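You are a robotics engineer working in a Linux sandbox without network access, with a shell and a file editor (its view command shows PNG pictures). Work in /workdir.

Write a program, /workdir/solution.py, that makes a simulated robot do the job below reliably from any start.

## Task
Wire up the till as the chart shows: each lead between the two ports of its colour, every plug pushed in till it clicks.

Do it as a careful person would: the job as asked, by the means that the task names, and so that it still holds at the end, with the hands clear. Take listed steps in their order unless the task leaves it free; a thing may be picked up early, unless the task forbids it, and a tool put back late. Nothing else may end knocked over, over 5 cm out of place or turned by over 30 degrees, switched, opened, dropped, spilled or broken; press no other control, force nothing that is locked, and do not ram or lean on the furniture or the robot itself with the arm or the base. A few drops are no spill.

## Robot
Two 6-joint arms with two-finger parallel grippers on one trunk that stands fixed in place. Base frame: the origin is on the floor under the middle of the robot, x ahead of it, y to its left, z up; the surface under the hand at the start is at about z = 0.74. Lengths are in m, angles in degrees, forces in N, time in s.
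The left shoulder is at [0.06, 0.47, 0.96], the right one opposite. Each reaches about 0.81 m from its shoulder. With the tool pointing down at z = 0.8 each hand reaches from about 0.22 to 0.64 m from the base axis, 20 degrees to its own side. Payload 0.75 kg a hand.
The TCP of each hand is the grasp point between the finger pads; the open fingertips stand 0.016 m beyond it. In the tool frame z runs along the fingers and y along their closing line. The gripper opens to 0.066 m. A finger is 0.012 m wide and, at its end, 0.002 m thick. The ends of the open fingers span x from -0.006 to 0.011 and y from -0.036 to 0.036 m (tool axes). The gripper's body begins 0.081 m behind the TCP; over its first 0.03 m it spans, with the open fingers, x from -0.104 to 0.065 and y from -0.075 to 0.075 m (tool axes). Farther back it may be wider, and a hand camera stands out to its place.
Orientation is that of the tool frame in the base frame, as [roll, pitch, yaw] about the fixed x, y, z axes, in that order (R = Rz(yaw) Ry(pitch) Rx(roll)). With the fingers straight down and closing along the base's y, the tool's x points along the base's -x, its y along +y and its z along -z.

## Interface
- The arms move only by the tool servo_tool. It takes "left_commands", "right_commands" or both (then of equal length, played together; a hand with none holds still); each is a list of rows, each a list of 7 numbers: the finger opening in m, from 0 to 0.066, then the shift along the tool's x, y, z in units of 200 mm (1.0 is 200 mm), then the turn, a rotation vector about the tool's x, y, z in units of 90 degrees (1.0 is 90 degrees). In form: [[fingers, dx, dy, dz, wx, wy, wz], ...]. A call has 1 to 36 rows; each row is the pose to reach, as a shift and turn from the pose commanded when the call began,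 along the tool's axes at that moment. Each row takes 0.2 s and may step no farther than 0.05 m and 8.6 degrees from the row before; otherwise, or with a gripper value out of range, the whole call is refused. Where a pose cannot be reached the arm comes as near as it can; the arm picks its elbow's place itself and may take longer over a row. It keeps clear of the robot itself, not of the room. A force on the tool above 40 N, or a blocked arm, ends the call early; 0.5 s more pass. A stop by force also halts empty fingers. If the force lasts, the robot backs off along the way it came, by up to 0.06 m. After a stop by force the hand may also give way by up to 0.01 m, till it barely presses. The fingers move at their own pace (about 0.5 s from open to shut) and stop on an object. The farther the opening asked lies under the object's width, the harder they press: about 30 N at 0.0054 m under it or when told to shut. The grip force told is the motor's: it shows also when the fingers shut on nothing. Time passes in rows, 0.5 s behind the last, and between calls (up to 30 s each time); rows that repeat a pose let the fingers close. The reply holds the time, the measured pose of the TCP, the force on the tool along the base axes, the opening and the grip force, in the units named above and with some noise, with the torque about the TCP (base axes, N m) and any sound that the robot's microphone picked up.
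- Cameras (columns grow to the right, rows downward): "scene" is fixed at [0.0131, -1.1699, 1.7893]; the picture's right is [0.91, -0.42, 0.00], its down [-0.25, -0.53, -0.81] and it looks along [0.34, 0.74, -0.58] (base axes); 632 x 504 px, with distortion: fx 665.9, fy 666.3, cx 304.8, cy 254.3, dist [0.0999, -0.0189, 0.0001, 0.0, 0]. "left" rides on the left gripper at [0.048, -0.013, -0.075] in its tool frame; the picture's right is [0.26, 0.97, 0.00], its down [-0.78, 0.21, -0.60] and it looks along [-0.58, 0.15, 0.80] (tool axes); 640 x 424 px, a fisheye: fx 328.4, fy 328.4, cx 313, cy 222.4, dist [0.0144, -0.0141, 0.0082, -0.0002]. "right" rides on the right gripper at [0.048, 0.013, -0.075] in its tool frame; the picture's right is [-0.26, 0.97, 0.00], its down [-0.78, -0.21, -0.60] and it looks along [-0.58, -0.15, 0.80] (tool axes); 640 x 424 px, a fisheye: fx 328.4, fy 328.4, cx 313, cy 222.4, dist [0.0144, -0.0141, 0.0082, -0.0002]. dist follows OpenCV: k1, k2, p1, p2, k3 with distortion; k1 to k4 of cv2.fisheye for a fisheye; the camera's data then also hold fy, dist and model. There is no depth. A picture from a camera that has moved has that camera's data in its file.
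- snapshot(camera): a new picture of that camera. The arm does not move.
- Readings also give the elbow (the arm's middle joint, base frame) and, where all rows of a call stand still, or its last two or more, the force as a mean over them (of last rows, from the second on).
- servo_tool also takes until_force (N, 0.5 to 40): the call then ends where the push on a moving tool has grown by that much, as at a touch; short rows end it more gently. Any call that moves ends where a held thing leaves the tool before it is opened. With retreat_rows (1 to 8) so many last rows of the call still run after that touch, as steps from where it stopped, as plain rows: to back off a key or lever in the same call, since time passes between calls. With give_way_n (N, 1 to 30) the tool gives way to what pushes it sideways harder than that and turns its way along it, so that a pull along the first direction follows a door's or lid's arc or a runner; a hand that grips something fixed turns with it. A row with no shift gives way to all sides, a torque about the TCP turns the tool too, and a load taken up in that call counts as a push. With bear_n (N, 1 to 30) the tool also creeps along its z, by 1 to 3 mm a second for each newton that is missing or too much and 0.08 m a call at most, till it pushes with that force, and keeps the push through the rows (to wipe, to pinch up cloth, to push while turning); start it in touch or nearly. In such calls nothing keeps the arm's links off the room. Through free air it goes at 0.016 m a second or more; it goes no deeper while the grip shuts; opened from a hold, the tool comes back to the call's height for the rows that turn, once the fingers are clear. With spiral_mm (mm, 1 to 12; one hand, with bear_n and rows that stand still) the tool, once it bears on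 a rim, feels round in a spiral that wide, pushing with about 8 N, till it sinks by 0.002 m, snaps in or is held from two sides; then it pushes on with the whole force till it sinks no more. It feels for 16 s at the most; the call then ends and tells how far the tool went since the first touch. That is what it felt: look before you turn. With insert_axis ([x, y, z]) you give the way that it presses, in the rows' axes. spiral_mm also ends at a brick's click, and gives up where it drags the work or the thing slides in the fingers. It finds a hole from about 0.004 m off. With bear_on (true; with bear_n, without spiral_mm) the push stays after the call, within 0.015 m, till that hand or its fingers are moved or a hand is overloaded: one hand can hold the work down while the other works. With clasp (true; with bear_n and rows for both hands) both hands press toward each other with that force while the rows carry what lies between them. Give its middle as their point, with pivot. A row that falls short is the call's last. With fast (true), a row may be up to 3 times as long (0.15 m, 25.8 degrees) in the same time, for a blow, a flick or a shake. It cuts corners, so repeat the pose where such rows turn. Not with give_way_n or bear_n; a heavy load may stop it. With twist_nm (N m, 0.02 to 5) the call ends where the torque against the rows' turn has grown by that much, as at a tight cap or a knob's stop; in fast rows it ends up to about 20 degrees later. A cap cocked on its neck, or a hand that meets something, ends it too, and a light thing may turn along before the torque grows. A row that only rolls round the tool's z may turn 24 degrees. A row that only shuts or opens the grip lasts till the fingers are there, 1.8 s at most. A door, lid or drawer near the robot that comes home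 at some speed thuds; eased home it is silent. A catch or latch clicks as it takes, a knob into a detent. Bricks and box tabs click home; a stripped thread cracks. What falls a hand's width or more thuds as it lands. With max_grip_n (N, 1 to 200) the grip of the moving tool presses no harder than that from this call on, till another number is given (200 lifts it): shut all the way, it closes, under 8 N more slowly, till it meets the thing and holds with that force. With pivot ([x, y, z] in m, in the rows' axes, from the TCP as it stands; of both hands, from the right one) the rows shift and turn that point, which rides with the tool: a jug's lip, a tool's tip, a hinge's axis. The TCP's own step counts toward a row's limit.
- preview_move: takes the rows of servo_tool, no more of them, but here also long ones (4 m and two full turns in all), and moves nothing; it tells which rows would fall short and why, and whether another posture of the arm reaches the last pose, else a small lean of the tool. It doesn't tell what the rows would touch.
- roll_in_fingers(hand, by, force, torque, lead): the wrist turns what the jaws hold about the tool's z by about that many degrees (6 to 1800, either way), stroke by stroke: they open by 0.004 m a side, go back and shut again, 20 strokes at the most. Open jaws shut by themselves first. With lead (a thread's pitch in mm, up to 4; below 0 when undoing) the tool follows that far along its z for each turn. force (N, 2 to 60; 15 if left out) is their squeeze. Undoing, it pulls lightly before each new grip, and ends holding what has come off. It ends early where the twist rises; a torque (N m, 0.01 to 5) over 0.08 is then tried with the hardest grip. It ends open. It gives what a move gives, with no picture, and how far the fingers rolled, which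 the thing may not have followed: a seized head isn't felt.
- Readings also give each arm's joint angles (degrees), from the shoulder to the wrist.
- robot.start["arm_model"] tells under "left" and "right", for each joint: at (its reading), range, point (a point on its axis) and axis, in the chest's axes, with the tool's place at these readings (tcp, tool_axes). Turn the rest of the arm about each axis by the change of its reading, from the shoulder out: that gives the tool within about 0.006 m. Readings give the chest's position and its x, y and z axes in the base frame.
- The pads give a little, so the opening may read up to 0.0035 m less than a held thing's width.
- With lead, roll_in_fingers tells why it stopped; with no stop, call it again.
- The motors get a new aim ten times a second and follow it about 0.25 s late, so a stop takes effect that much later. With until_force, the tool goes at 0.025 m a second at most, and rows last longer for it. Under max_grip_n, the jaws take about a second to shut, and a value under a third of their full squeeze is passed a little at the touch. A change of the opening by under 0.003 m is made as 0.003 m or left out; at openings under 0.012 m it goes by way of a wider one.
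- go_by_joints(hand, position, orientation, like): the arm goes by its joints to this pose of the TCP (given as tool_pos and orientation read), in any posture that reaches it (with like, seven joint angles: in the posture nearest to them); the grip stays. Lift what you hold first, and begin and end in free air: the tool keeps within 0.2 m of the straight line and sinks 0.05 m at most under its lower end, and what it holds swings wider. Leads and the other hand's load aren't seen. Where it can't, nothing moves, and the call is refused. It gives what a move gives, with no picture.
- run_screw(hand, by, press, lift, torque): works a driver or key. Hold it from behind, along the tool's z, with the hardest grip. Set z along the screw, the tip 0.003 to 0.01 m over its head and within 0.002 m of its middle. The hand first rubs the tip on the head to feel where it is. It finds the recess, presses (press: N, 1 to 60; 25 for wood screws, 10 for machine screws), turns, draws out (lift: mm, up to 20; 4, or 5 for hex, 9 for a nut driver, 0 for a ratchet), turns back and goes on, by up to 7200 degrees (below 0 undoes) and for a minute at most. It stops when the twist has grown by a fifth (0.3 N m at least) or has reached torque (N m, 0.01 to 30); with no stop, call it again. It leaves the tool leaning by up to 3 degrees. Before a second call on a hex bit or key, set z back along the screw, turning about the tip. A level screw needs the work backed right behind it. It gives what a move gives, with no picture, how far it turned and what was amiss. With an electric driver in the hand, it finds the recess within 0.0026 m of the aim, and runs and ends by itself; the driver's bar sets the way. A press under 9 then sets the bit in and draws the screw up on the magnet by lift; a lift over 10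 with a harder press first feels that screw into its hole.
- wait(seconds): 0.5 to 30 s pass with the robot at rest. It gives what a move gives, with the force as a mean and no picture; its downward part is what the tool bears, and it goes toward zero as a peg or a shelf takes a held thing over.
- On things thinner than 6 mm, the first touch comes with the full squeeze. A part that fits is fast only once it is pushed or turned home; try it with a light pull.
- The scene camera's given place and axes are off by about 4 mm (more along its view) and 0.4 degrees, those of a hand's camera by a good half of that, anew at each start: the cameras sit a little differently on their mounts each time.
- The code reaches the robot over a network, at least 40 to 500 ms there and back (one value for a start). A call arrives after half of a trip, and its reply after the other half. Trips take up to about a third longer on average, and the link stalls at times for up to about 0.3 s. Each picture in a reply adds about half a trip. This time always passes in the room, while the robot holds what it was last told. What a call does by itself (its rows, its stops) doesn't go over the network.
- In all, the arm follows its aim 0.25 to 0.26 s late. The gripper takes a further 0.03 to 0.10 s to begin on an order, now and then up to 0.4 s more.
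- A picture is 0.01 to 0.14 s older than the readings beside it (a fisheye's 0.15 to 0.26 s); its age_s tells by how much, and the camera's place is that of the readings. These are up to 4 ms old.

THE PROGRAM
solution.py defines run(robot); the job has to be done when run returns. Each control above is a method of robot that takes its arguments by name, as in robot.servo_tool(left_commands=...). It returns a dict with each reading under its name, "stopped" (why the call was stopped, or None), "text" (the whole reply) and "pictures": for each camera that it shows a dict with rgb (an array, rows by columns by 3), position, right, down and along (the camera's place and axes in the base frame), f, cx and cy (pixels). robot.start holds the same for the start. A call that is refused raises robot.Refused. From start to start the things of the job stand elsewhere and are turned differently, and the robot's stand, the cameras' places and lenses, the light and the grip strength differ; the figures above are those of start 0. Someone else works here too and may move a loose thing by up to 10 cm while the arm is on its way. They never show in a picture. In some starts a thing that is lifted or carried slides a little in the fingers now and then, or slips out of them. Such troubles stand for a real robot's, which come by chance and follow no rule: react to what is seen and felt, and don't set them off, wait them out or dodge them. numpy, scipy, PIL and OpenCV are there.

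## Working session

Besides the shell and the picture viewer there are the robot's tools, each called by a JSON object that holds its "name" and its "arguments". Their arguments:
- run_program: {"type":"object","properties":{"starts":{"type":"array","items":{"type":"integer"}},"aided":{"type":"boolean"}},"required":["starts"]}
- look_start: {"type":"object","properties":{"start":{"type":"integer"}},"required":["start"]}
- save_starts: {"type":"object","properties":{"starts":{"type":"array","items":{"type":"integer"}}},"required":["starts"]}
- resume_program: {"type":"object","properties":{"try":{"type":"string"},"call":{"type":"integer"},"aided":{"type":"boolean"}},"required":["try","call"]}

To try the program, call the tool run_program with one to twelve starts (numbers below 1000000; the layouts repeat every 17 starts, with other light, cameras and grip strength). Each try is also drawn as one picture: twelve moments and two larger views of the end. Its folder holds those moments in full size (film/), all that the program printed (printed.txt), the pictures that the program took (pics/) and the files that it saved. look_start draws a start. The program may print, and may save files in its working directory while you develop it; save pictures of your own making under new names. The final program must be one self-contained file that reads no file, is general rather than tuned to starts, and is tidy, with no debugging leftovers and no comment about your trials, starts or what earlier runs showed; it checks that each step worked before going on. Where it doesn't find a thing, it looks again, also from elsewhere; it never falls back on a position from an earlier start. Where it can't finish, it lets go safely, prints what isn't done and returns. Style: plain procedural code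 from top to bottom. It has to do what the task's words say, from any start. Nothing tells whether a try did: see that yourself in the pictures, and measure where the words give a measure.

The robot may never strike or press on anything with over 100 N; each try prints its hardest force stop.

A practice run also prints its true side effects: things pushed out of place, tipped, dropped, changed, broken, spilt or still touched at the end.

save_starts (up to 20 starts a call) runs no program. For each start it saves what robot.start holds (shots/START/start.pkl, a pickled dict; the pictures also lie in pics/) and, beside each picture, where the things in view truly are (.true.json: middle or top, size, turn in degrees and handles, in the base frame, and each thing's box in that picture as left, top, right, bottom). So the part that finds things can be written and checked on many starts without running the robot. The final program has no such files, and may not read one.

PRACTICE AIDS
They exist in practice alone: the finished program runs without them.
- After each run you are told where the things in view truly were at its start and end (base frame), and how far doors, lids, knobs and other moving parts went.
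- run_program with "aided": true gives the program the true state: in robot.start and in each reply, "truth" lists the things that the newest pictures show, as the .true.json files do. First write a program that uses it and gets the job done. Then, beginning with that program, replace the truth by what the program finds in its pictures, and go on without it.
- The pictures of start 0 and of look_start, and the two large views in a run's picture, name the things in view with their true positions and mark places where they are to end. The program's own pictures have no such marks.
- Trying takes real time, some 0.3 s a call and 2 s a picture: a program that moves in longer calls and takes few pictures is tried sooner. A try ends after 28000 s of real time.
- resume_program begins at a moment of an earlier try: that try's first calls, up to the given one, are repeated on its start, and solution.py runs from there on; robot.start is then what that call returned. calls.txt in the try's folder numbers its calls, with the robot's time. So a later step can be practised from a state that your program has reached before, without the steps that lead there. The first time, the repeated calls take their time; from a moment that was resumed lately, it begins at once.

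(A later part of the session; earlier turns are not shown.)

```bash
cd /workdir && grep -v -E "check_load|check_port|TOUCH" runs/044_start14/printed.txt | cut -c1-240 | head -150
```

```text
[26]    survey -> left [ 0.9 -0.1 -0.7 -2.  -2.2 -1.4] [-0.4 -0.3  1.5] [0.07 0.03 0.04] [-0.  -1.5 -1.6] [0.03 0.26] | right [ 0.8 -0.  -0.3 -3.6 -1.3 -1.4] [-0.2 -0.3  0.2] [ 0.   -0.04 -0.03] [ 0.   1.5 -1.6] [0.06 0.04]
      cash drawer [491.  308.  785.3] [0.  0.  7.9]
      printer [446.4  81.  785.3] [0.  0.  0.1]
      till [ 456.1 -147.4  785.3] [ 0.  0. -1.]
      scale [ 431.8 -411.2  785.3] [  0.   0. -11.]
      yellow [395.4  98.  748.4] [  1.1   1.  -83.9]
      yellow [347.8  91.7 748.3] [ -0.1  -2.5 -86. ]
      red [197.5  85.8 745.3] [ -1.7   0.3 -95. ]
      red [245.9  82.2 745.2] [  2.2  -0.  -94.3]
      blue [281.9 -49.  745.2] [  1.1  -1.7 106.1]
      blue [235.  -62.7 745.2] [  9.8   2.6 107.1]
      green [333.3 -45.2 745.3] [-0.3 -1.9 94.9]
      green [382.  -40.7 744.3] [-5.8 -0.8 94.7]
[26] t=66.9 pick yellow [395.4  98.  748.4] [  1.1   1.  -83.9] left t25 l10 a-4 s14 -> cash drawer 0.7
[28]    sight -> yellow [396.7  97.2 747.4] [  1.7   1.1 -84.1] rim 0.082 [([0.339, 0.093, 0.746], -174.0, 90), ([0.386, 0.098, 0.746], -174.0, 90)]
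[30]    sight -> yellow [396.9  96.5 747. ] [  0.4   0.1 -84.6] rim 0.078 [([0.339, 0.093, 0.746], -174.0, 90), ([0.386, 0.098, 0.746], -174.0, 90)]
[35]    pick -> [ 0.5  1.  14.3] tilt 24.6 side False firm True w 0.0159
[35] t=115.6 plug_in left cash drawer yellow room 22
   [57] !! stopped=None heard=snap []
[57]    PRESS cash drawer yellow left 8.2(3.0) 11.5(5.0) 14.7(5.0) [14.7  0.8 -0.2] [ 2.  4. -1.] 11 => True
          TRUE depth 11.0 y 0.6 z 0.785 plug yaw 7.0 tilt 90 dev [0.622, 0.329] 7.0
[63]    plug_in -> True
[63] t=181.4 pick yellow [349.   92.1 746.4] [  0.9   0.2 -84.8] left t25 l0 a-4 s14 -> printer 0.0
[65]    sight -> yellow [347.4 101.1 747.2] [ -0.1   0.7 -75.2] rim 0.085 [([0.337, 0.102, 0.746], -165.0, 90), ([0.476, 0.226, 0.785], -83.0, 89)]
[67]    sight -> yellow [347.4 100.7 746.4] [  0.7  -0.3 -75.1] rim 0.078 [([0.337, 0.102, 0.746], -165.0, 90), ([0.476, 0.226, 0.785], -83.0, 89)]
[72]    pick -> [-0.9  0.9 14.3] tilt 24.4 side False firm True w 0.0157
[72] t=201.7 plug_in left printer yellow room 29
   [93] !! stopped=None heard=snap []
[93]    PRESS printer yellow left 8.5(3.0) 12.3(5.0) 16.0(5.0) [16.   1.6 -0.1] [ 2.  2. -1.] 13 => True
          TRUE depth 12.5 y 0.0 z 0.785 plug yaw 0.0 tilt 90 dev [0.525, 0.085] 0.0
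[99]    plug_in -> True
[99] t=265.2 pick green [382.  -40.7 744.3] [-5.8 -0.8 94.7] right t25 l-10 a-4 s14 -> scale 0.7
[102]    sight -> green [381.8 -38.2 744.7] [-1.5 -1.8 94.6] rim 0.085 [([0.324, -0.043, 0.746], 5.0, 90), ([0.371, -0.039, 0.746], 5.0, 90)]
[104]    sight -> green [381.3 -39.3 746.3] [-0.1 -0.8 94.9] rim 0.070 [([0.324, -0.043, 0.746], 5.0, 90), ([0.371, -0.039, 0.746], 5.0, 90)]
[109]    pick -> [ 1.6 -0.5 18. ] tilt 9.0 side False firm True w 0.02
[109] t=290.1 plug_in right till green room 29
[112]    plug_in -> False
[112] t=298.4 lay_down [ 2.  -0.4 17.9] tilt 4.5 side False firm True w 0.02
[119]    lay_down -> ['red [246.5  81.8 746.6] [  0.7   0.8 -95.2]', 'red [200.8  86.7 748.3] [  0.3   1.1 -95.7]', 'blue [280.8 -46.7 746.1] [ -2.7   0.  105.5]', 'blue [237.  -62.5 747.9] [ -0.4   1.  106.7]', 'green [ 347.1 -370.   747. 
[119] t=311.4 pick green [331.3 -42.3 743.7] [ 3.2  5.1 97.7] right t25 l0 a-4 s14 -> scale 0.0
Trying again: the green plug is not where it was.
[121] t=320.2 pick blue [281.2 -46.8 745.2] [  3.3  -1.6 106.3] right t25 l0 a-4 s14 -> till 0.0
[123]    sight -> blue [282.3 -47.4 745.9] [ -0.3  -0.6 106. ] rim 0.077 [([0.227, -0.061, 0.746], 16.0, 90), ([0.273, -0.047, 0.746], 16.0, 90)]
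[125]    sight -> blue [282.4 -46.4 745.4] [ -0.8  -2.5 106.1] rim 0.078 [([0.227, -0.061, 0.746], 16.0, 90), ([0.273, -0.047, 0.746], 16.0, 90)]
[132]    pick -> [ 0.1 -0.5 12.2] tilt 24.0 side False firm True w 0.0157
[132] t=339.5 plug_in right till blue room 24
   [155] !! stopped=None heard=snap []
[155]    PRESS till blue right 3.3(3.0) 5.0(5.0) 5.5(5.0) 5.9(5.0) 6.3(6.3) 8.4(7.7) 9.6(7.2) [ 9.6 -0.2 -1.9] [ 6. -3.  1.] 16 => True
          TRUE depth 8.3 y -1.0 z 0.784 plug yaw 0.0 tilt 92 dev [0.547, -0.145] -1.0
[161]    plug_in -> True
[161] t=431.0 pick blue [235.4 -60.7 746. ] [  0.3  -0.7 105.9] right t30 l10 a-4 s14 -> printer 0.8
[163]    sight -> blue [235.3 -56.8 745.1] [ 5.2 -1.3 97.1] rim 0.067 [([0.227, -0.058, 0.746], 7.0, 90), ([0.432, -0.074, 0.784], -91.0, 92)]
[165]    sight -> blue [236.2 -58.3 746.3] [ 0.  -1.2 96.4] rim 0.071 [([0.227, -0.058, 0.746], 7.0, 90), ([0.432, -0.074, 0.784], -91.0, 92)]
[170]    pick -> [ 0.9 -0.2 12.6] tilt 29.6 side False firm True w 0.0159
[170] t=451.8 plug_in right printer blue room 7
[173]    plug_in -> False
[173] t=462.8 lay_down [ 0.8 -0.5 14.8] tilt 8.9 side False firm True w 0.0157
[180]    lay_down -> ['red [198.7  83.5 747.5] [  0.4  -0.7 -93.4]', 'red [245.3  83.7 745.5] [ -3.1  -1.3 -92.3]', 'blue [359.2  45.4 746.5] [-4.6 -0.9 19.6]', 'green [ 345.9 -125.6  741.7] [-3.3 -3.3 93.7]', 'green [ 347.1 -370.   747. ] 
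[180] t=475.1 pick blue [359.2  45.4 746.5] [-4.6 -0.9 19.6] left t25 l0 a-4 s14 -> printer 0.0
[183]    sight -> blue [358.5  45.8 746.2] [ 0.2 -1.4 19.8] rim 0.081 [([0.348, 0.048, 0.746], -70.0, 90), ([0.432, -0.074, 0.784], -89.0, 92)]
[185]    sight -> blue [358.9  46.5 745.9] [ 1.1 -2.7 20. ] rim 0.077 [([0.348, 0.048, 0.746], -70.0, 90), ([0.432, -0.074, 0.784], -89.0, 92)]
[192]    pick -> [-0.5  1.2 14.6] tilt 23.3 side False firm True w 0.0157
[192] t=504.2 plug_in left printer blue room 19
   [220] !! stopped=None heard=snap []
[220]    PRESS printer blue left 5.0(3.0) 7.2(5.0) 7.9(5.0) 8.7(5.0) 9.2(5.0) 10.1(5.0) 10.8(5.0) 11.7(5.0) 12.8(5.0) 14.2(5.0) 15.8(5.0) [15.8 -0.9 -2.5] [-2. 11. -1.] 8 => True
          TRUE depth 7.6 y 0.9 z 0.784 plug yaw -1.0 tilt 94 dev [0.528, 0.085] 1.0
[226]    plug_in -> True
[226] t=623.1 pick green [ 345.9 -125.6  741.7] [-3.3 -3.3 93.7] right t25 l0 a-4 s14 -> scale 0.0
[229]    sight -> green [ 343.1 -116.4  746.4] [-0.4  0.  92.2] rim 0.083 [([0.334, -0.116, 0.746], 3.0, 90), ([0.339, -0.367, 0.747], -162.0, 87)]
[231]    sight -> green [ 343.  -116.1  746.2] [-0.1 -0.9 92.3] rim 0.080 [([0.334, -0.116, 0.746], 3.0, 90), ([0.339, -0.367, 0.747], -162.0, 87)]
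[236]    pick -> [-0.3 -0.4 12.2] tilt 24.8 side False firm True w 0.0197
[236] t=647.4 plug_in right scale green room 11
   [255] !! stopped=None heard=snap []
[255]    PRESS scale green right 3.2(3.0) 4.8(5.0) 6.6(5.0) 8.2(5.0) [ 8.2 -0.3 -1.7] [-0. -3.  2.] 7 => True
          TRUE depth 8.9 y -0.0 z 0.784 plug yaw -11.0 tilt 93 dev [0.519, -0.426] -11.0
[261]    plug_in -> True
[261] t=714.8 pick green [ 351.5 -421.7  746.5] [-2.6  1.4  7.1] right t10 l0 a-4 s14 -> till 0.7
[263]    sight -> green [ 350.7 -420.6  749.1] [4.4 3.9 9. ] rim 0.069 [([0.416, -0.35, 0.784], -102.0, 92), ([0.344, -0.419, 0.746], 98.0, 90)]
[265]    sight -> green [ 349.8 -420.1  750.7] [ 2.8  8.1 10.1] rim 0.059 [([0.416, -0.35, 0.784], -102.0, 92), ([0.344, -0.419, 0.746], 98.0, 90)]
[270]    pick -> [ 4.7 -0.5 10.9] tilt 9.5 side False firm True w 0.0197
[270] t=731.1 lay_down [ 4.7 -0.5 10.9] tilt 9.5 side False firm True w 0.0197
[277]    lay_down -> ['red [198.7  83.5 747.5] [  0.4  -0.7 -93.4]', 'red [245.3  83.7 745.5] [ -3.1  -1.3 -92.3]']
[277] t=746.0 search green
[285] t=764.1 pick red [245.3  83.7 745.5] [ -3.1  -1.3 -92.3] left t25 l-10 a-4 s14 -> printer 0.7
[288]    sight -> red [245.7  79.4 745.9] [  0.8  -0.1 -94.4] rim 0.070 [([0.188, 0.086, 0.746], 176.0, 90), ([0.236, 0.083, 0.746], 176.0, 90)]
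[290]    sight -> red [245.7  79.4 745.8] [  0.6  -1.  -94.4] rim 0.069 [([0.188, 0.086, 0.746], 176.0, 90), ([0.236, 0.083, 0.746], 176.0, 90)]
[297]    pick -> [ 1.1  0.8 13.5] tilt 25.6 side False firm True w 0.0119
[297] t=790.1 plug_in left printer red room 27
   [316] !! stopped=None heard=snap []
[316]    PRESS printer red left 4.8(3.0) 6.9(5.0) 9.5(5.0) [ 9.5  0.2 -0.7] [-2.  9.  0.] 7 => True
          TRUE depth 9.0 y 0.9 z 0.784 plug yaw 1.0 tilt 92 dev [0.528, 0.085] 1.0
[322]    plug_in -> True
[322] t=852.7 pick red [198.8  84.9 747.1] [  0.5   0.4 -95. ] left t15 l-20 a-4 s8 -> None 4.9
Trying again: the red plug is not where it was.
[324] t=861.3 pick green [ 353. -396.  746.] [ -0.6  -1.9 -23.6] right t25 l0 a-4 s14 -> till 6.0
[327]    sight -> green SIDE [ 354.  -385.2  747.4] [114.6  -5.1 -82. ] rim 0.048 [([0.416, -0.349, 0.784], -104.0, 92), ([0.339, -0.379, 0.758], 63.0, 62)]
Trying again: the green plug is not where it was.
[332] t=884.8 pick red [189.6  64.5 747.6] [  0.5   1.  -84.5] left t15 l30 REV a-4 s8 -> None 6.1
[335]    sight -> red [189.8  62.2 747.6] [ -0.9  -1.1 -83.3] rim 0.072 [([0.179, 0.066, 0.746], -173.0, 90)]
[337]    sight -> red [188.8  62.2 746.8] [  0.6  -0.7 -83.5] rim 0.070 [([0.179, 0.066, 0.746], -173.0, 90)]
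   [338] !! stopped=None heard=None ["left hand out of reach, approached as far as the arm can: row 4 (row 4: the arm would meet the robot's body; short by 0.004 m and 0.0 degrees)"]
Trying again: the left arm was held up.
[340] t=906.3 pick red [188.8  62.2 746.8] [  0.6  -0.7 -83.5] right t-10 l-30 a-4 s8 -> None 6.3
[343]    sight -> red [190.2  64.3 748.5] [ -0.9  -1.3 -83. ] rim 0.070 [([0.179, 0.066, 0.746], -173.0, 90)]
[345]    sight -> red [189.5  64.3 747.6] [  0.9   0.1 -83.6] rim 0.070 [([0.179, 0.066, 0.746], -173.0, 90)]
   [346] !! stopped=None heard=None ["right hand out of reach, approached as far as the arm can: row 4 (row 4: the arm would meet the robot's body; short by 0.006 m and 0.0 degrees)"]
Trying again: the right arm was held up.
[348] t=929.7 pick red [188.8  62.2 746.8] [  0.6  -0.7 -83.5] left t20 l-38 a-4 s8 -> None 6.6
[351]    sight -> red [190.   64.8 747.1] [  0.1   0.3 -84.3] rim 0.078 [([0.179, 0.066, 0.746], -173.0, 90)]
[353]    sight -> red [189.5  63.9 746.7] [  0.4  -0.3 -83.7] rim 0.072 [([0.179, 0.066, 0.746], -173.0, 90)]
   [357] !! stopped=stopped in row 1 (left hand): the force on the tool passed its limit at 40 N (the readings are from after the stop); the commanded pose is now the measured one heard=None ['stopped in row 1 (left hand): the force on the 
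Trying again: the left arm was held up.
[360] t=958.8 pick red [189.5  63.9 746.7] [  0.4  -0.3 -83.7] right t20 l30 REV a-9 s8 -> None 6.8
[363]    sight -> red [186.3  61.1 747.7] [ -0.5  -0.3 -83.1] rim 0.072 [([0.175, 0.064, 0.746], -172.0, 90), ([0.422, 0.084, 0.784], -89.0, 92)]
[365]    sight -> red [186.6  61.4 747.5] [ -0.7  -1.2 -82.5] rim 0.072 [([0.175, 0.064, 0.746], -172.0, 90)]
Trying again: the fingers did not shut on the red plug alone.
[372] t=987.6 search green
[374] t=994.4 pick green [ 341.4 -455.4  743.7] [  0.6   1.1 -26.2] right t10 l0 a-4 s14 -> till 0.6
[376]    sight -> green [ 340.1 -452.   746.2] [  1.5  -1.5 -24.7] rim 0.078 [([0.416, -0.349, 0.784], -104.0, 92), ([0.332, -0.449, 0.746], 65.0, 90)]
[379]    sight -> green [ 339.3 -451.8  747.1] [  0.1   0.1 -25.2] rim 0.052 [([0.416, -0.349, 0.784], -104.0, 92), ([0.332, -0.449, 0.746], 65.0, 90)]
[384]    pick -> [ 8.4 -0.6 13.5] tilt 34.7 side False firm True w 0.02
[384] t=1015.5 plug_in right till green room 19
   [403] !! stopped=None heard=snap []
[403]    PRESS till green right 2.7(3.0) 4.7(5.0) 6.1(5.0) 8.7(5.0) [ 8.7 -0.4 -0.6] [ 3. -3. -1.] 11 => True
          TRUE depth 8.7 y -1.0 z 0.784 plug yaw 180.0 tilt 92 dev [0.547, -0.145] -1.0
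[409]    plug_in -> True
[409] t=1079.4 tug red
[416] t=1110.1 lay_down [-19.4   0.   13.9] tilt -0.3 side False firm False w 0.0
[423]    lay_down -> ['red [185.1  60.2 748.6] [  2.1  -0.6 -84.3]']
[423]    tug -> ['red [185.1  60.2 748.6] [  2.1  -0.6 -84.3]']
Trying again: the red lead had to be moved first.
[423] t=1121.9 tug red
[430] t=1152.8 lay_down [22.1 -0.  -0.1] tilt -144.7 side False firm False w 0.0023
Trying again: there is no place to lay the red plug.
[430] t=1152.8 search red
[444] t=1204.4 tug red
[451] t=1231.1 lay_down [-18.7  -0.    7.8] tilt -10.0 side False firm False w 0.0
[458]    lay_down -> ['red [178.5  51.4 747.2] [ -0.6  -0.2 -97.5]']
[458]    tug -> ['red [178.5  51.4 747.2] [ -0.6  -0.2 -97.5]']
Trying again: the red lead had to be moved first.
[458] t=1243.2 tug red
[466] t=1270.1 lay_down [25.  -0.   6.8] tilt -159.5 side False firm False w 0.0
Trying again: there is no place to lay the red plug.
[466] t=1270.1 search red
[478] t=1314.1 tug red
[485] t=1335.6 lay_down [-19.1   0.   13.5] tilt -0.1 side False firm False w 0.0
[492]    lay_down -> []
[492]    tug -> []
Trying again: the red lead had to be moved first.
[492] t=1347.5 search red
```

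```bash
cd /workdir && grep -v -E "check_load|check_port|TOUCH" runs/044_start14/printed.txt | cut -c1-240 | sed -n 150,215p
```

```text
[492] t=1347.5 search red
[504] t=1386.1 tug red
[511] t=1408.1 lay_down [-18.7  -0.    9. ] tilt -9.9 side False firm False w 0.0017
[518]    lay_down -> []
[518]    tug -> []
Trying again: the red lead had to be moved first.
[518] t=1419.7 search red
[527] t=1445.8 pick red [204.1  -6.  747.4] [   3.4   -0.9 -140.3] left t40 l20 a-22 s8 -> None 6.7
[530]    sight -> red [204.3  -7.1 746.8] [  -0.3    0.2 -140.1] rim 0.061 [([0.195, -0.004, 0.746], 130.0, 90), ([0.422, 0.084, 0.784], -90.0, 92)]
[533]    sight -> red [204.7  -6.8 746.3] [   2.1    0.5 -139.8] rim 0.045 [([0.195, -0.004, 0.746], 130.0, 90), ([0.422, 0.084, 0.784], -90.0, 92)]
[540]    pick -> [ 5.7 -0.1  9.4] tilt 46.8 side False firm True w 0.013
[540] t=1484.1 lay_down [ 5.7 -0.1  9.4] tilt 46.8 side False firm True w 0.013
[548]    lay_down -> ['red [ 371.5 -106.7  748.1] [  0.5   4.3 -43.1]']
[548] t=1504.9 pick red [ 371.5 -106.7  748.1] [  0.5   4.3 -43.1] right t25 l10 a3 s14 -> till 1.2
   [549] !! stopped=None heard=pop []
Trying again: the red plug is not where it was.
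[551] t=1518.6 search blue
[604] t=1698.2 pick blue [262.8 382.1 748.1] [ -4.2   0.2 -59.3] left t-10 l0 a-22 s14 -> None 5.3
[606]    sight -> blue [263.9 381.7 749.3] [ -5.3  -2.2 -57.1] rim 0.067 [([0.264, 0.375, 0.784], 178.0, 92), ([0.251, 0.384, 0.751], -148.0, 90)]
   [607] !! stopped=stopped in row 4 (left hand): the force on the tool passed its limit at 55 N (the readings are from after the stop); the commanded pose is now the measured one heard=None ['stopped in row 4 (left hand): the force on the 
Trying again: the left arm was held up.
[609] t=1711.8 pick blue [263.9 381.7 749.3] [ -5.3  -2.2 -57.1] left t10 l0 REV a-9 s14 -> None 4.6
Trying again: the blue plug is not where it was.
[611] t=1721.7 search blue
[663] t=1893.8 pick blue [262.3 383.7 745.3] [ -6.    3.2 -58.6] left t10 l-10 a-22 s14 -> None 5.9
[665]    sight -> blue [264.4 382.1 749.7] [  5.3   1.3 -56.5] rim 0.058 [([0.264, 0.375, 0.783], 178.0, 97), ([0.251, 0.384, 0.751], -148.0, 90)]
[667]    sight -> blue [260.2 386.  757.9] [ -0.4  13.5 -59. ] rim 0.055 [([0.264, 0.374, 0.776], 176.0, 113), ([0.25, 0.384, 0.75], -148.0, 90)]
   [668] !! stopped=None heard=pop []
Trying again: the fingers did not shut on the blue plug alone.
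[675] t=1921.1 pick blue [258.7 381.3 753.2] [ 16.4   1.2 -60.2] left t30 l10 REV a-4 s14 -> None 5.5
   [677] !! stopped=stopped in row 8 (left hand): the force on the tool passed its limit at 43 N (the readings are from after the stop); the commanded pose is now the measured one heard=None ['stopped in row 8 (left hand): the force on the 
Trying again: the left arm was held up.
[677] t=1934.0 pick blue [258.7 381.3 753.2] [ 16.4   1.2 -60.2] left t30 l10 REV a-4 s14 -> None 5.5
   [678] !! stopped=stopped in row 5 (left hand): the force on the tool passed its limit at 42 N (the readings are from after the stop); the commanded pose is now the measured one heard=None ['stopped in row 5 (left hand): the force on the 
Trying again: the left arm was held up.
[678] t=1936.8 pick blue [258.7 381.3 753.2] [ 16.4   1.2 -60.2] left t30 l10 REV a-4 s14 -> None 5.5
   [679] !! stopped=stopped in row 5 (left hand): the force on the tool passed its limit at 45 N (the readings are from after the stop); the commanded pose is now the measured one heard=None ['stopped in row 5 (left hand): the force on the 
Trying again: the left arm was held up.
[679] t=1939.7 pick blue [258.7 381.3 753.2] [ 16.4   1.2 -60.2] left t30 l10 REV a-4 s14 -> None 5.5
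   [680] !! stopped=stopped in row 4 (left hand): the force on the tool passed its limit at 40 N (the readings are from after the stop); the commanded pose is now the measured one heard=None ['stopped in row 4 (left hand): the force on the 
Trying again: the left arm was held up.
[680] t=1942.5 pick blue [258.7 381.3 753.2] [ 16.4   1.2 -60.2] left t30 l10 REV a-4 s14 -> None 5.5
   [681] !! stopped=stopped in row 4 (left hand): the force on the tool passed its limit at 40 N (the readings are from after the stop); the commanded pose is now the measured one heard=None ['stopped in row 4 (left hand): the force on the 
Trying again: the left arm was held up.
[681] t=1945.4 pick blue [258.7 381.3 753.2] [ 16.4   1.2 -60.2] left t30 l10 REV a-4 s14 -> None 5.5
   [682] !! stopped=stopped in row 4 (left hand): the force on the tool passed its limit at 40 N (the readings are from after the stop); the commanded pose is now the measured one heard=None ['stopped in row 4 (left hand): the force on the 
Trying again: the left arm was held up.
[682] t=1948.1 pick blue [258.7 381.3 753.2] [ 16.4   1.2 -60.2] left t30 l10 REV a-4 s14 -> None 5.5
   [683] !! stopped=stopped in row 4 (left hand): the force on the tool passed its limit at 40 N (the readings are from after the stop); the commanded pose is now the measured one heard=None ['stopped in row 4 (left hand): the force on the 
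Trying again: the left arm was held up.
[683] t=1950.7 pick blue [258.7 381.3 753.2] [ 16.4   1.2 -60.2] left t30 l10 REV a-4 s14 -> None 5.5
   [684] !! stopped=stopped in row 4 (left hand): the force on the tool passed its limit at 41 N (the readings are from after the stop); the commanded pose is now the measured one heard=None ['stopped in row 4 (left hand): the force on the 
Trying again: the left arm was held up.
[684] t=1953.4 pick blue [258.7 381.3 753.2] [ 16.4   1.2 -60.2] left t30 l10 REV a-4 s14 -> None 5.5
   [685] !! stopped=stopped in row 4 (left hand): the force on the tool passed its limit at 43 N (the readings are from after the stop); the commanded pose is now the measured one heard=None ['stopped in row 4 (left hand): the force on the 
Trying again: the left arm was held up.
[685] t=1956.1 pick blue [258.7 381.3 753.2] [ 16.4   1.2 -60.2] left t30 l10 REV a-4 s14 -> None 5.5
   [686] !! stopped=stopped in row 4 (left hand): the force on the tool passed its limit at 43 N (the readings are from after the stop); the commanded pose is now the measured one heard=None ['stopped in row 4 (left hand): the force on the 
Trying again: the left arm was held up.
[686] t=1958.9 pick red [336.2 382.5 752.6] [-10.    2.5 -86. ] left t45 l0 REV a-9 s14 -> None 5.6
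   [687] !! stopped=stopped in row 4 (left hand): the force on the tool passed its limit at 44 N (the readings are from after the stop); the commanded pose is now the measured one heard=None ['stopped in row 4 (left hand): the force on the 
Trying again: the left arm was held up.
[687] t=1961.5 pick blue [258.7 381.3 753.2] [ 16.4   1.2 -60.2] left t30 l10 REV a-4 s14 -> None 5.5
   [688] !! stopped=stopped in row 5 (left hand): the force on the tool passed its limit at 46 N (the readings are from after the stop); the commanded pose is now the measured one heard=None ['stopped in row 5 (left hand): the force on the 
Trying again: the left arm was held up.
Not done: the blue port of the till has no plug.
```

```bash
cd /workdir && grep -v -E "check_load|check_port|TOUCH" runs/044_start10/printed.txt | cut -c1-220 | head -150
```

```text
[44]    survey -> left [-2.4 -0.4  0.2  2.6  3.9  2.5] [-0.6  0.3 -0.7] [-0.02 -0.04 -0.02] [1.1 1.8 0. ] [-0.02  0.15] | right [ 1.5 -0.2 -0.7 -0.  -2.1 -1. ] [ 1.   0.9 -0.8] [-0.16  0.02 -0.02] [-1.1 -1.8 -1.9] [-0.11
      cash drawer [477.6 185.5 785.3] [ 0.   0.  14.6]
      printer [518.8 -55.3 785.3] [ 0.   0.  -1.2]
      till [ 496.7 -280.1  785.3] [0.  0.  1.6]
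      scale [ 520.4 -543.6  785.3] [ 0.   0.  -3.7]
      yellow [ 445.2 -105.5  746.7] [  -0.6   -1.7 -118.4]
      yellow [403.6 -82.6 744.9] [  -0.9   -2.5 -118.1]
      red [286.7 -12.8 746.4] [   2.     1.2 -119.6]
      red [328.  -37.9 745.3] [  -0.9   -1.9 -120.6]
      blue [ 328.4 -301.   743. ] [-6.9 -4.2 69.5]
      blue SIDE [ 284.7 -278.2  746.4] [75.3 -2.4 62.3]
      green SIDE [ 346.2 -223.6  747.9] [89.5 -0.1 48.8]
      green SIDE [ 280.2 -185.5  748.2] [83.6  4.2 71.5]
[44] t=123.3 pick yellow [ 445.2 -105.5  746.7] [  -0.6   -1.7 -118.4] right t10 l0 REV a-4 s14 -> None 4.1
[47]    sight -> yellow [ 444.8 -106.   747.1] [  -0.2    0.  -117.5] rim 0.071 [([0.399, -0.093, 0.746], 151.0, 90), ([0.441, -0.116, 0.746], 151.0, 90)]
[50]    sight -> yellow [ 444.1 -105.9  746.6] [  -2.6   -0.  -117.9] rim 0.090 [([0.399, -0.093, 0.746], 151.0, 90), ([0.441, -0.116, 0.746], 151.0, 90)]
[56]    pick -> [-1.  -0.4 11.9] tilt -1.0 side False firm True w 0.0158
[56] t=184.8 lay_down [-1.  -0.4 11.9] tilt -1.0 side False firm True w 0.0158
[63]    lay_down -> ['yellow [400.3 -86.5 747.4] [  -0.2   -1.5 -122.8]', 'red [327.8 -39.2 745.5] [  -0.8    0.6 -121.7]', 'red [288.3 -15.  746. ] [   2.8    2.1 -125. ]', 'blue [ 328.4 -301.   743. ] [-6.9 -4.2 69.5]'
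[63] t=198.3 pick yellow [400.3 -86.5 747.4] [  -0.2   -1.5 -122.8] left t25 l20 a-4 s8 -> cash drawer 1.4
[66]    sight -> yellow [402.9 -84.5 747.5] [   0.7    2.5 -120.8] rim 0.081 [([0.399, -0.095, 0.746], 146.0, 90), ([0.32, -0.113, 0.746], -153.0, 90)]
[68]    sight -> yellow [402.9 -84.7 747.2] [   0.4    1.7 -121. ] rim 0.073 [([0.399, -0.095, 0.746], 146.0, 90), ([0.32, -0.113, 0.746], -153.0, 90)]
Trying again: the fingers did not shut on the yellow plug alone.
[76] t=227.5 pick blue [ 328.4 -301.   743. ] [-6.9 -4.2 69.5] right t25 l0 a-4 s14 -> till 0.0
[79]    sight -> blue [ 327.4 -298.1  745.1] [-0.2  0.2 68. ] rim 0.078 [([0.275, -0.283, 0.746], -28.0, 90), ([0.32, -0.305, 0.746], -23.0, 90)]
[81]    sight -> blue [ 327.2 -298.3  745. ] [-0.6 -0.9 67.9] rim 0.074 [([0.275, -0.283, 0.746], -28.0, 90), ([0.32, -0.305, 0.746], -23.0, 90)]
[86]    pick -> [-0.1 -0.3 15.4] tilt 24.1 side False firm True w 0.016
[86] t=253.3 plug_in right till blue room 20
   [107] !! stopped=None heard=snap []
[107]    PRESS till blue right 4.0(3.0) 6.0(5.0) 8.2(5.0) 9.5(5.0) [ 9.5  0.5 -1.5] [-4. -7.  1.] 6 => True
          TRUE depth 8.5 y -0.0 z 0.785 plug yaw 0.0 tilt 89 dev [0.59, -0.29] 0.0
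[113]    plug_in -> True
[113] t=318.5 pick yellow [403.1 -84.7 748.1] [   1.8    2.7 -119.8] left t30 l10 a-9 s14 -> cash drawer 2.0
[116]    sight -> yellow [402.7 -86.  746.7] [   1.2    1.2 -119.9] rim 0.064 [([0.399, -0.095, 0.746], 147.0, 90), ([0.32, -0.113, 0.746], -153.0, 90)]
[118]    sight -> yellow [403.1 -86.4 746.7] [   0.2    0.5 -120.6] rim 0.050 [([0.399, -0.095, 0.746], 147.0, 90), ([0.32, -0.113, 0.746], -153.0, 90)]
[125]    pick -> [-4.4  0.9 20.1] tilt 29.6 side False firm True w 0.0161
[125] t=346.9 plug_in left cash drawer yellow room 22
   [126] !! stopped=stopped in row 5 (left hand): the force on the tool passed its limit at 40 N (the readings are from after the stop); the commanded pose is now the measured one heard=None ['stopped in row 5 (left hand
Trying again: the left arm was held up.
[126] t=348.9 lay_down [-4.4  0.9 20.1] tilt 29.6 side False firm True w 0.0161
   [133] !! stopped=None heard=None ["left hand out of reach, approached as far as the arm can: row 2 (row 2: the arm would meet the robot's body; short by 0.013 m and 0.0 degrees)"]
Trying again: the left arm was held up.
[135] t=369.5 pick red [289.5 -13.2 747.6] [   0.7    1.2 -122.2] right t10 l10 a-4 s14 -> till 1.9
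[138]    sight -> red [286.2 -14.6 744.7] [  -1.1    0.8 -121. ] rim 0.079 [([0.286, -0.019, 0.746], 148.0, 90), ([0.327, -0.044, 0.746], 153.0, 90)]
[141]    sight -> red [286.8 -14.9 745.4] [   2.6    1.4 -120.2] rim 0.077 [([0.286, -0.019, 0.746], 148.0, 90), ([0.327, -0.044, 0.746], 153.0, 90)]
Trying again: the fingers did not shut on the red plug alone.
[148] t=400.6 pick red [327.  -37.6 745.7] [  -0.1    1.7 -114.5] right t10 l-10 a-4 s14 -> printer 2.6
[151]    sight -> red [325.7 -37.7 745.8] [  -5.4    1.8 -117.2] rim 0.081 [([0.287, -0.019, 0.746], 148.0, 90), ([0.327, -0.044, 0.746], 153.0, 90)]
[153]    sight -> red [326.9 -37.1 746.4] [   0.9    0.9 -116.3] rim 0.076 [([0.287, -0.019, 0.746], 148.0, 90), ([0.327, -0.044, 0.746], 153.0, 90)]
[160]    pick -> [-2.7 -0.4 17.3] tilt 12.2 side False firm True w 0.012
[160] t=428.7 plug_in right printer red room 6
   [175] !! stopped=None heard=snap []
[175]    PRESS printer red right 1.6(3.0) 5.3(5.0) 8.9(5.0) 10.4(5.0) [10.4 -3.1 -1. ] [ 1. -4. -0.] 19 => True
          TRUE depth 10.0 y 1.2 z 0.785 plug yaw -2.0 tilt 90 dev [0.605, -0.072] -1.0
[181]    plug_in -> True
[181] t=484.7 pick yellow [369.7  -9.5 747.3] [ -0.2   4.1 -24.5] left t30 l0 a-9 s14 -> cash drawer 0.4
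Trying again: the yellow plug is not where it was.
[184] t=498.6 pick red [285.9 -13.5 745.7] [  -0.3    0.4 -121.8] right t10 l10 a-9 s14 -> till 2.8
Trying again: the red plug is not where it was.
[187] t=513.6 pick red [262.3 -48.6 744.7] [  -3.6    1.7 -104.5] right t10 l-10 a-4 s14 -> till 1.4
[190]    sight -> red [261.5 -48.3 745.4] [  -3.9    1.8 -104.7] rim 0.081 [([0.262, -0.052, 0.746], 165.0, 90), ([0.5, -0.069, 0.785], -92.0, 90)]
[192]    sight -> red [261.3 -48.7 744.7] [   0.9   -0.5 -103.1] rim 0.079 [([0.262, -0.052, 0.746], 165.0, 90), ([0.5, -0.069, 0.785], -92.0, 90)]
[199]    pick -> [-1.3 -0.3 13.4] tilt 9.1 side False firm True w 0.012
[199] t=541.6 plug_in right till red room 28
   [219] !! stopped=None heard=snap []
[219]    PRESS till red right 5.8(3.0) 9.2(5.0) 11.3(5.0) [11.3  0.3  0.2] [-1. -3. -1.] 11 => True
          TRUE depth 9.0 y 0.0 z 0.785 plug yaw 0.0 tilt 89 dev [0.59, -0.29] 0.0
[225]    plug_in -> True
[225] t=597.9 pick blue [ 281.9 -276.   744.2] [-1.2  2.  64.1] right t25 l10 a3 s14 -> printer 3.7
Trying again: the blue plug is not where it was.
[227] t=604.7 search blue
[233] t=620.9 pick blue SIDE [ 279.4 -239.2  747.7] [76.9 -8.1 53.8] right t10 l0 a9 s8 -> None 5.1
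[235]    sight -> blue [ 280.  -238.3  744.8] [-0.9  0.  54.8] rim 0.086 [([0.274, -0.244, 0.746], -37.0, 90), ([0.474, -0.221, 0.785], -87.0, 90)]
[238]    sight -> blue [ 279.1 -237.7  745. ] [ 3.4 -0.8 55.3] rim 0.072 [([0.274, -0.244, 0.746], -37.0, 90), ([0.474, -0.221, 0.785], -87.0, 90)]
[243]    pick -> [-0.6 -0.1 15.5] tilt 25.9 side False firm True w 0.016
[243] t=639.7 plug_in right printer blue room 21
   [261] !! stopped=None heard=snap []
[261]    PRESS printer blue right 5.1(3.0) 9.2(5.0) [ 9.2 -0.3 -1. ] [ 1. -5.  1.] 13 => True
          TRUE depth 8.3 y 1.1 z 0.786 plug yaw -2.0 tilt 89 dev [0.605, -0.072] -1.0
[267]    plug_in -> True
[267] t=690.5 pick green SIDE [ 279.4 -183.9  749.6] [96.3 -0.2 73.5] right t0 l0 a-4 s14 -> None 3.5
[269]    sight -> green SIDE [ 270.4 -179.9  748.5] [89.7 -6.1 59.6] rim 0.085 [([0.266, -0.186, 0.75], 127.0, 90), ([0.34, -0.23, 0.75], -20.0, 90)]
[272]    sight -> green SIDE [ 270.4 -179.8  748.1] [90.1 -1.7 59.7] rim 0.069 [([0.266, -0.186, 0.75], 75.0, 90), ([0.34, -0.23, 0.75], 131.0, 90)]
[277]    pick -> [13.4  0.  12.6] tilt -1.2 side True firm False w 0.0127
[277] t=709.3 lay_down [13.4  0.  12.6] tilt -1.2 side True firm False w 0.0127
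[284]    MOVED cash drawer yellow [498.9 103.2 785.3] [ 0.   0.  14.6] -> [445.7 130.6 786.3] [0.  0.1 4.6]
[284]    lay_down -> ['yellow [408.4   1.1 746.7] [0.2 0.3 4.2]', 'green [309.3 -27.4 743.7] [ 1.7 -1.2 47.3]', 'green SIDE [ 346.  -223.4  749.9] [90.3 -1.4 52.7]']
[284] t=724.5 pick yellow [408.4   1.1 746.7] [0.2 0.3 4.2] left t25 l0 a-4 s14 -> cash drawer 0.0
[287]    sight -> yellow [407.9   2.  746.4] [ 0.2 -0.5  3.3] rim 0.081 [([0.306, 0.112, 0.748], 2.0, 90), ([0.41, -0.007, 0.746], -88.0, 90)]
[290]    sight -> yellow [408.2   1.9 746.4] [ 0.5 -0.   3.9] rim 0.056 [([0.306, 0.112, 0.748], 2.0, 90), ([0.41, -0.007, 0.746], -88.0, 90)]
[297]    pick -> [ 1.6  0.7 16.4] tilt 39.8 side False firm True w 0.0158
[297] t=754.2 plug_in left printer yellow room 5
   [316] !! stopped=None heard=snap []
[316]    PRESS printer yellow left 3.5(3.0) 6.7(5.0) 9.2(5.0) 12.1(5.0) [12.1  0.8 -0.5] [ 2.  9. -1.] 13 => True
          TRUE depth 11.7 y -0.6 z 0.784 plug yaw -1.0 tilt 91 dev [0.605, -0.072] -2.0
[322]    plug_in -> True
[322] t=810.2 pick green [309.3 -27.4 743.7] [ 1.7 -1.2 47.3] right t20 l0 a-4 s14 -> till 0.1
[325]    sight -> green [313.3 -28.8 743.8] [-0.9 -1.8 48.5] rim 0.089 [([0.311, -0.036, 0.746], -43.0, 90), ([0.355, -0.214, 0.747], -81.0, 89)]
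[327]    sight -> green [313.3 -29.  744.5] [-0.8 -2.6 48.6] rim 0.087 [([0.311, -0.036, 0.746], -43.0, 90), ([0.355, -0.214, 0.747], -81.0, 89)]
[334]    pick -> [ 1.7 -0.4 14.4] tilt 18.7 side False firm True w 0.0198
[334] t=835.7 plug_in right till green room 12
   [355] !! stopped=None heard=snap []
[355]    PRESS till green right 3.3(3.0) 5.0(5.0) 6.1(5.0) 7.9(5.0) 8.8(5.0) 10.0(5.0) 10.7(5.0) [10.7 -0.7 -0.4] [-3. -1. -1.] 9 => True
          TRUE depth 7.5 y 0.0 z 0.786 plug yaw 0.0 tilt 88 dev [0.59, -0.29] 0.0
[361]    plug_in -> True
[361] t=917.1 pick green SIDE [ 346.  -223.4  749.9] [90.3 -1.4 52.7] right t0 l0 a-4 s14 -> None 3.5
Trying again: the green plug is not where it was.
[363] t=921.2 search green
[365] t=926.7 pick green [ 360.4 -187.9  743.2] [-3.3  2.1 65.6] right t20 l0 a-4 s14 -> scale 0.1
[367]    sight -> green [ 359.1 -187.7  745.2] [ 0.3  1.2 66.7] rim 0.074 [([0.473, -0.36, 0.786], -90.0, 88), ([0.353, -0.196, 0.747], -25.0, 87)]
[369]    sight -> green [ 358.6 -187.5  745.6] [-0.4  1.9 66.7] rim 0.066 [([0.473, -0.36, 0.786], -90.0, 88), ([0.353, -0.196, 0.747], -25.0, 87)]
[374]    pick -> [ 0.9 -0.4 14.4] tilt 20.9 side False firm True w 0.0199
[374] t=943.1 plug_in right scale green room 7
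   [396] !! stopped=None heard=snap []
[396]    PRESS scale green right 1.8(3.0) 3.2(5.0) 3.6(5.0) 4.7(6.0) 5.6(6.0) 6.4(6.0) 7.4(6.0) [ 7.4  0.  -0.9] [-2. -0. -2.] 10 => True
          TRUE depth 7.9 y 0.2 z 0.785 plug yaw -6.0 tilt 90 dev [0.599, -0.562] -7.0
[402]    plug_in -> True
[402] t=1026.0 pick yellow SIDE [301.9 117.9 748.9] [ 89.9  -0.5 -46.4] left t0 l0 a-4 s14 -> None 3.5
Trying again: the yellow plug is not where it was.
[405] t=1035.8 search yellow
[407] t=1038.4 pick yellow SIDE [315.8  66.7 748.9] [ 90.7   1.4 -18.4] right t-20 l38 a-4 s8 -> None 6.6
[410]    sight -> yellow [316.6  68.3 744.6] [ 12.    0.9 -16.8] rim 0.092 [([0.319, 0.06, 0.748], 75.0, 90), ([0.502, -0.019, 0.785], -91.0, 91)]
[413]    sight -> yellow SIDE [316.1  65.8 747.9] [ 89.6   3.4 -17.9] rim 0.075 [([0.319, 0.06, 0.748], 75.0, 90), ([0.502, -0.019, 0.785], -91.0, 91)]
[420]    pick -> [ 1.7  0.  11.4] tilt 18.7 side True firm False w 0.0122
[420] t=1069.1 lay_down [ 1.7  0.  11.4] tilt 18.7 side True firm False w 0.0122
   [421] !! stopped=stopped in row 5 (right hand): the force on the tool passed its limit at 40 N (the readings are from after the stop); the commanded pose is now the measured one heard=None ['stopped in row 5 (right ha
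Trying again: the right arm was held up.
[421] t=1071.9 lay_down [ 1.7  0.  11.4] tilt 18.7 side True firm False w 0.0122
   [422] !! stopped=stopped in row 5 (right hand): the force on the tool passed its limit at 40 N (the readings are from after the stop); the commanded pose is now the measured one heard=None ['stopped in row 5 (right ha
Trying again: the right arm was held up.
[422] t=1073.8 lay_down [ 1.7  0.  11.4] tilt 18.7 side True firm False w 0.0122
   [423] !! stopped=stopped in row 5 (right hand): the force on the tool passed its limit at 40 N (the readings are from after the stop); the commanded pose is now the measured one heard=None ['stopped in row 5 (right ha
Trying again: the right arm was held up.
[423] t=1075.6 lay_down [ 1.7  0.  11.4] tilt 18.7 side True firm False w 0.0122
   [424] !! stopped=stopped in row 5 (right hand): the force on the tool passed its limit at 40 N (the readings are from after the stop); the commanded pose is now the measured one heard=None ['stopped in row 5 (right ha
Trying again: the right arm was held up.
[424] t=1077.5 lay_down [ 1.7  0.  11.4] tilt 18.7 side True firm False w 0.0122
[431]    lay_down -> []
[431] t=1091.8 search yellow
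[434] t=1103.7 pick yellow [346.   36.4 743.8] [-0.5  0.4  6.6] left t40 l0 a3 s14 -> cash drawer 0.8
   [435] !! stopped=None heard=None ["left hand out of reach, approached as far as the arm can: row 10 (row 10: the arm would meet the robot's body; short by 0.003 m and 1.0 degrees)"]
Trying again: the left arm was held up.
[435] t=1107.2 pick yellow [346.   36.4 743.8] [-0.5  0.4  6.6] left t40 l0 a3 s14 -> cash drawer 0.8
[437]    sight -> yellow SIDE [342.7  35.3 747.4] [95.6 -4.1  3.4] rim 0.050 [([0.343, 0.029, 0.75], 95.0, 90), ([0.502, -0.02, 0.785], -90.0, 90)]
[440]    sight -> yellow SIDE [340.1  35.1 750. ] [87.  -5.8  4.2] rim 0.067 [([0.343, 0.029, 0.75], 95.0, 90), ([0.502, -0.02, 0.785], -90.0, 90)]
[446]    pick -> [12.4  0.9  6.5] tilt 0.5 side True firm True w 0.012
[446] t=1123.3 lay_down [12.4  0.9  6.5] tilt 0.5 side True firm True w 0.012
   [449] !! stopped=stopped in row 3 (left hand): the force on the tool passed its limit at 40 N (the readings are from after the stop); the commanded pose is now the measured one heard=None ['stopped in row 3 (left hand
Trying again: the left arm was held up.
[452] t=1137.5 lay_down [12.4  0.9  6.5] tilt 0.5 side True firm True w 0.012
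```

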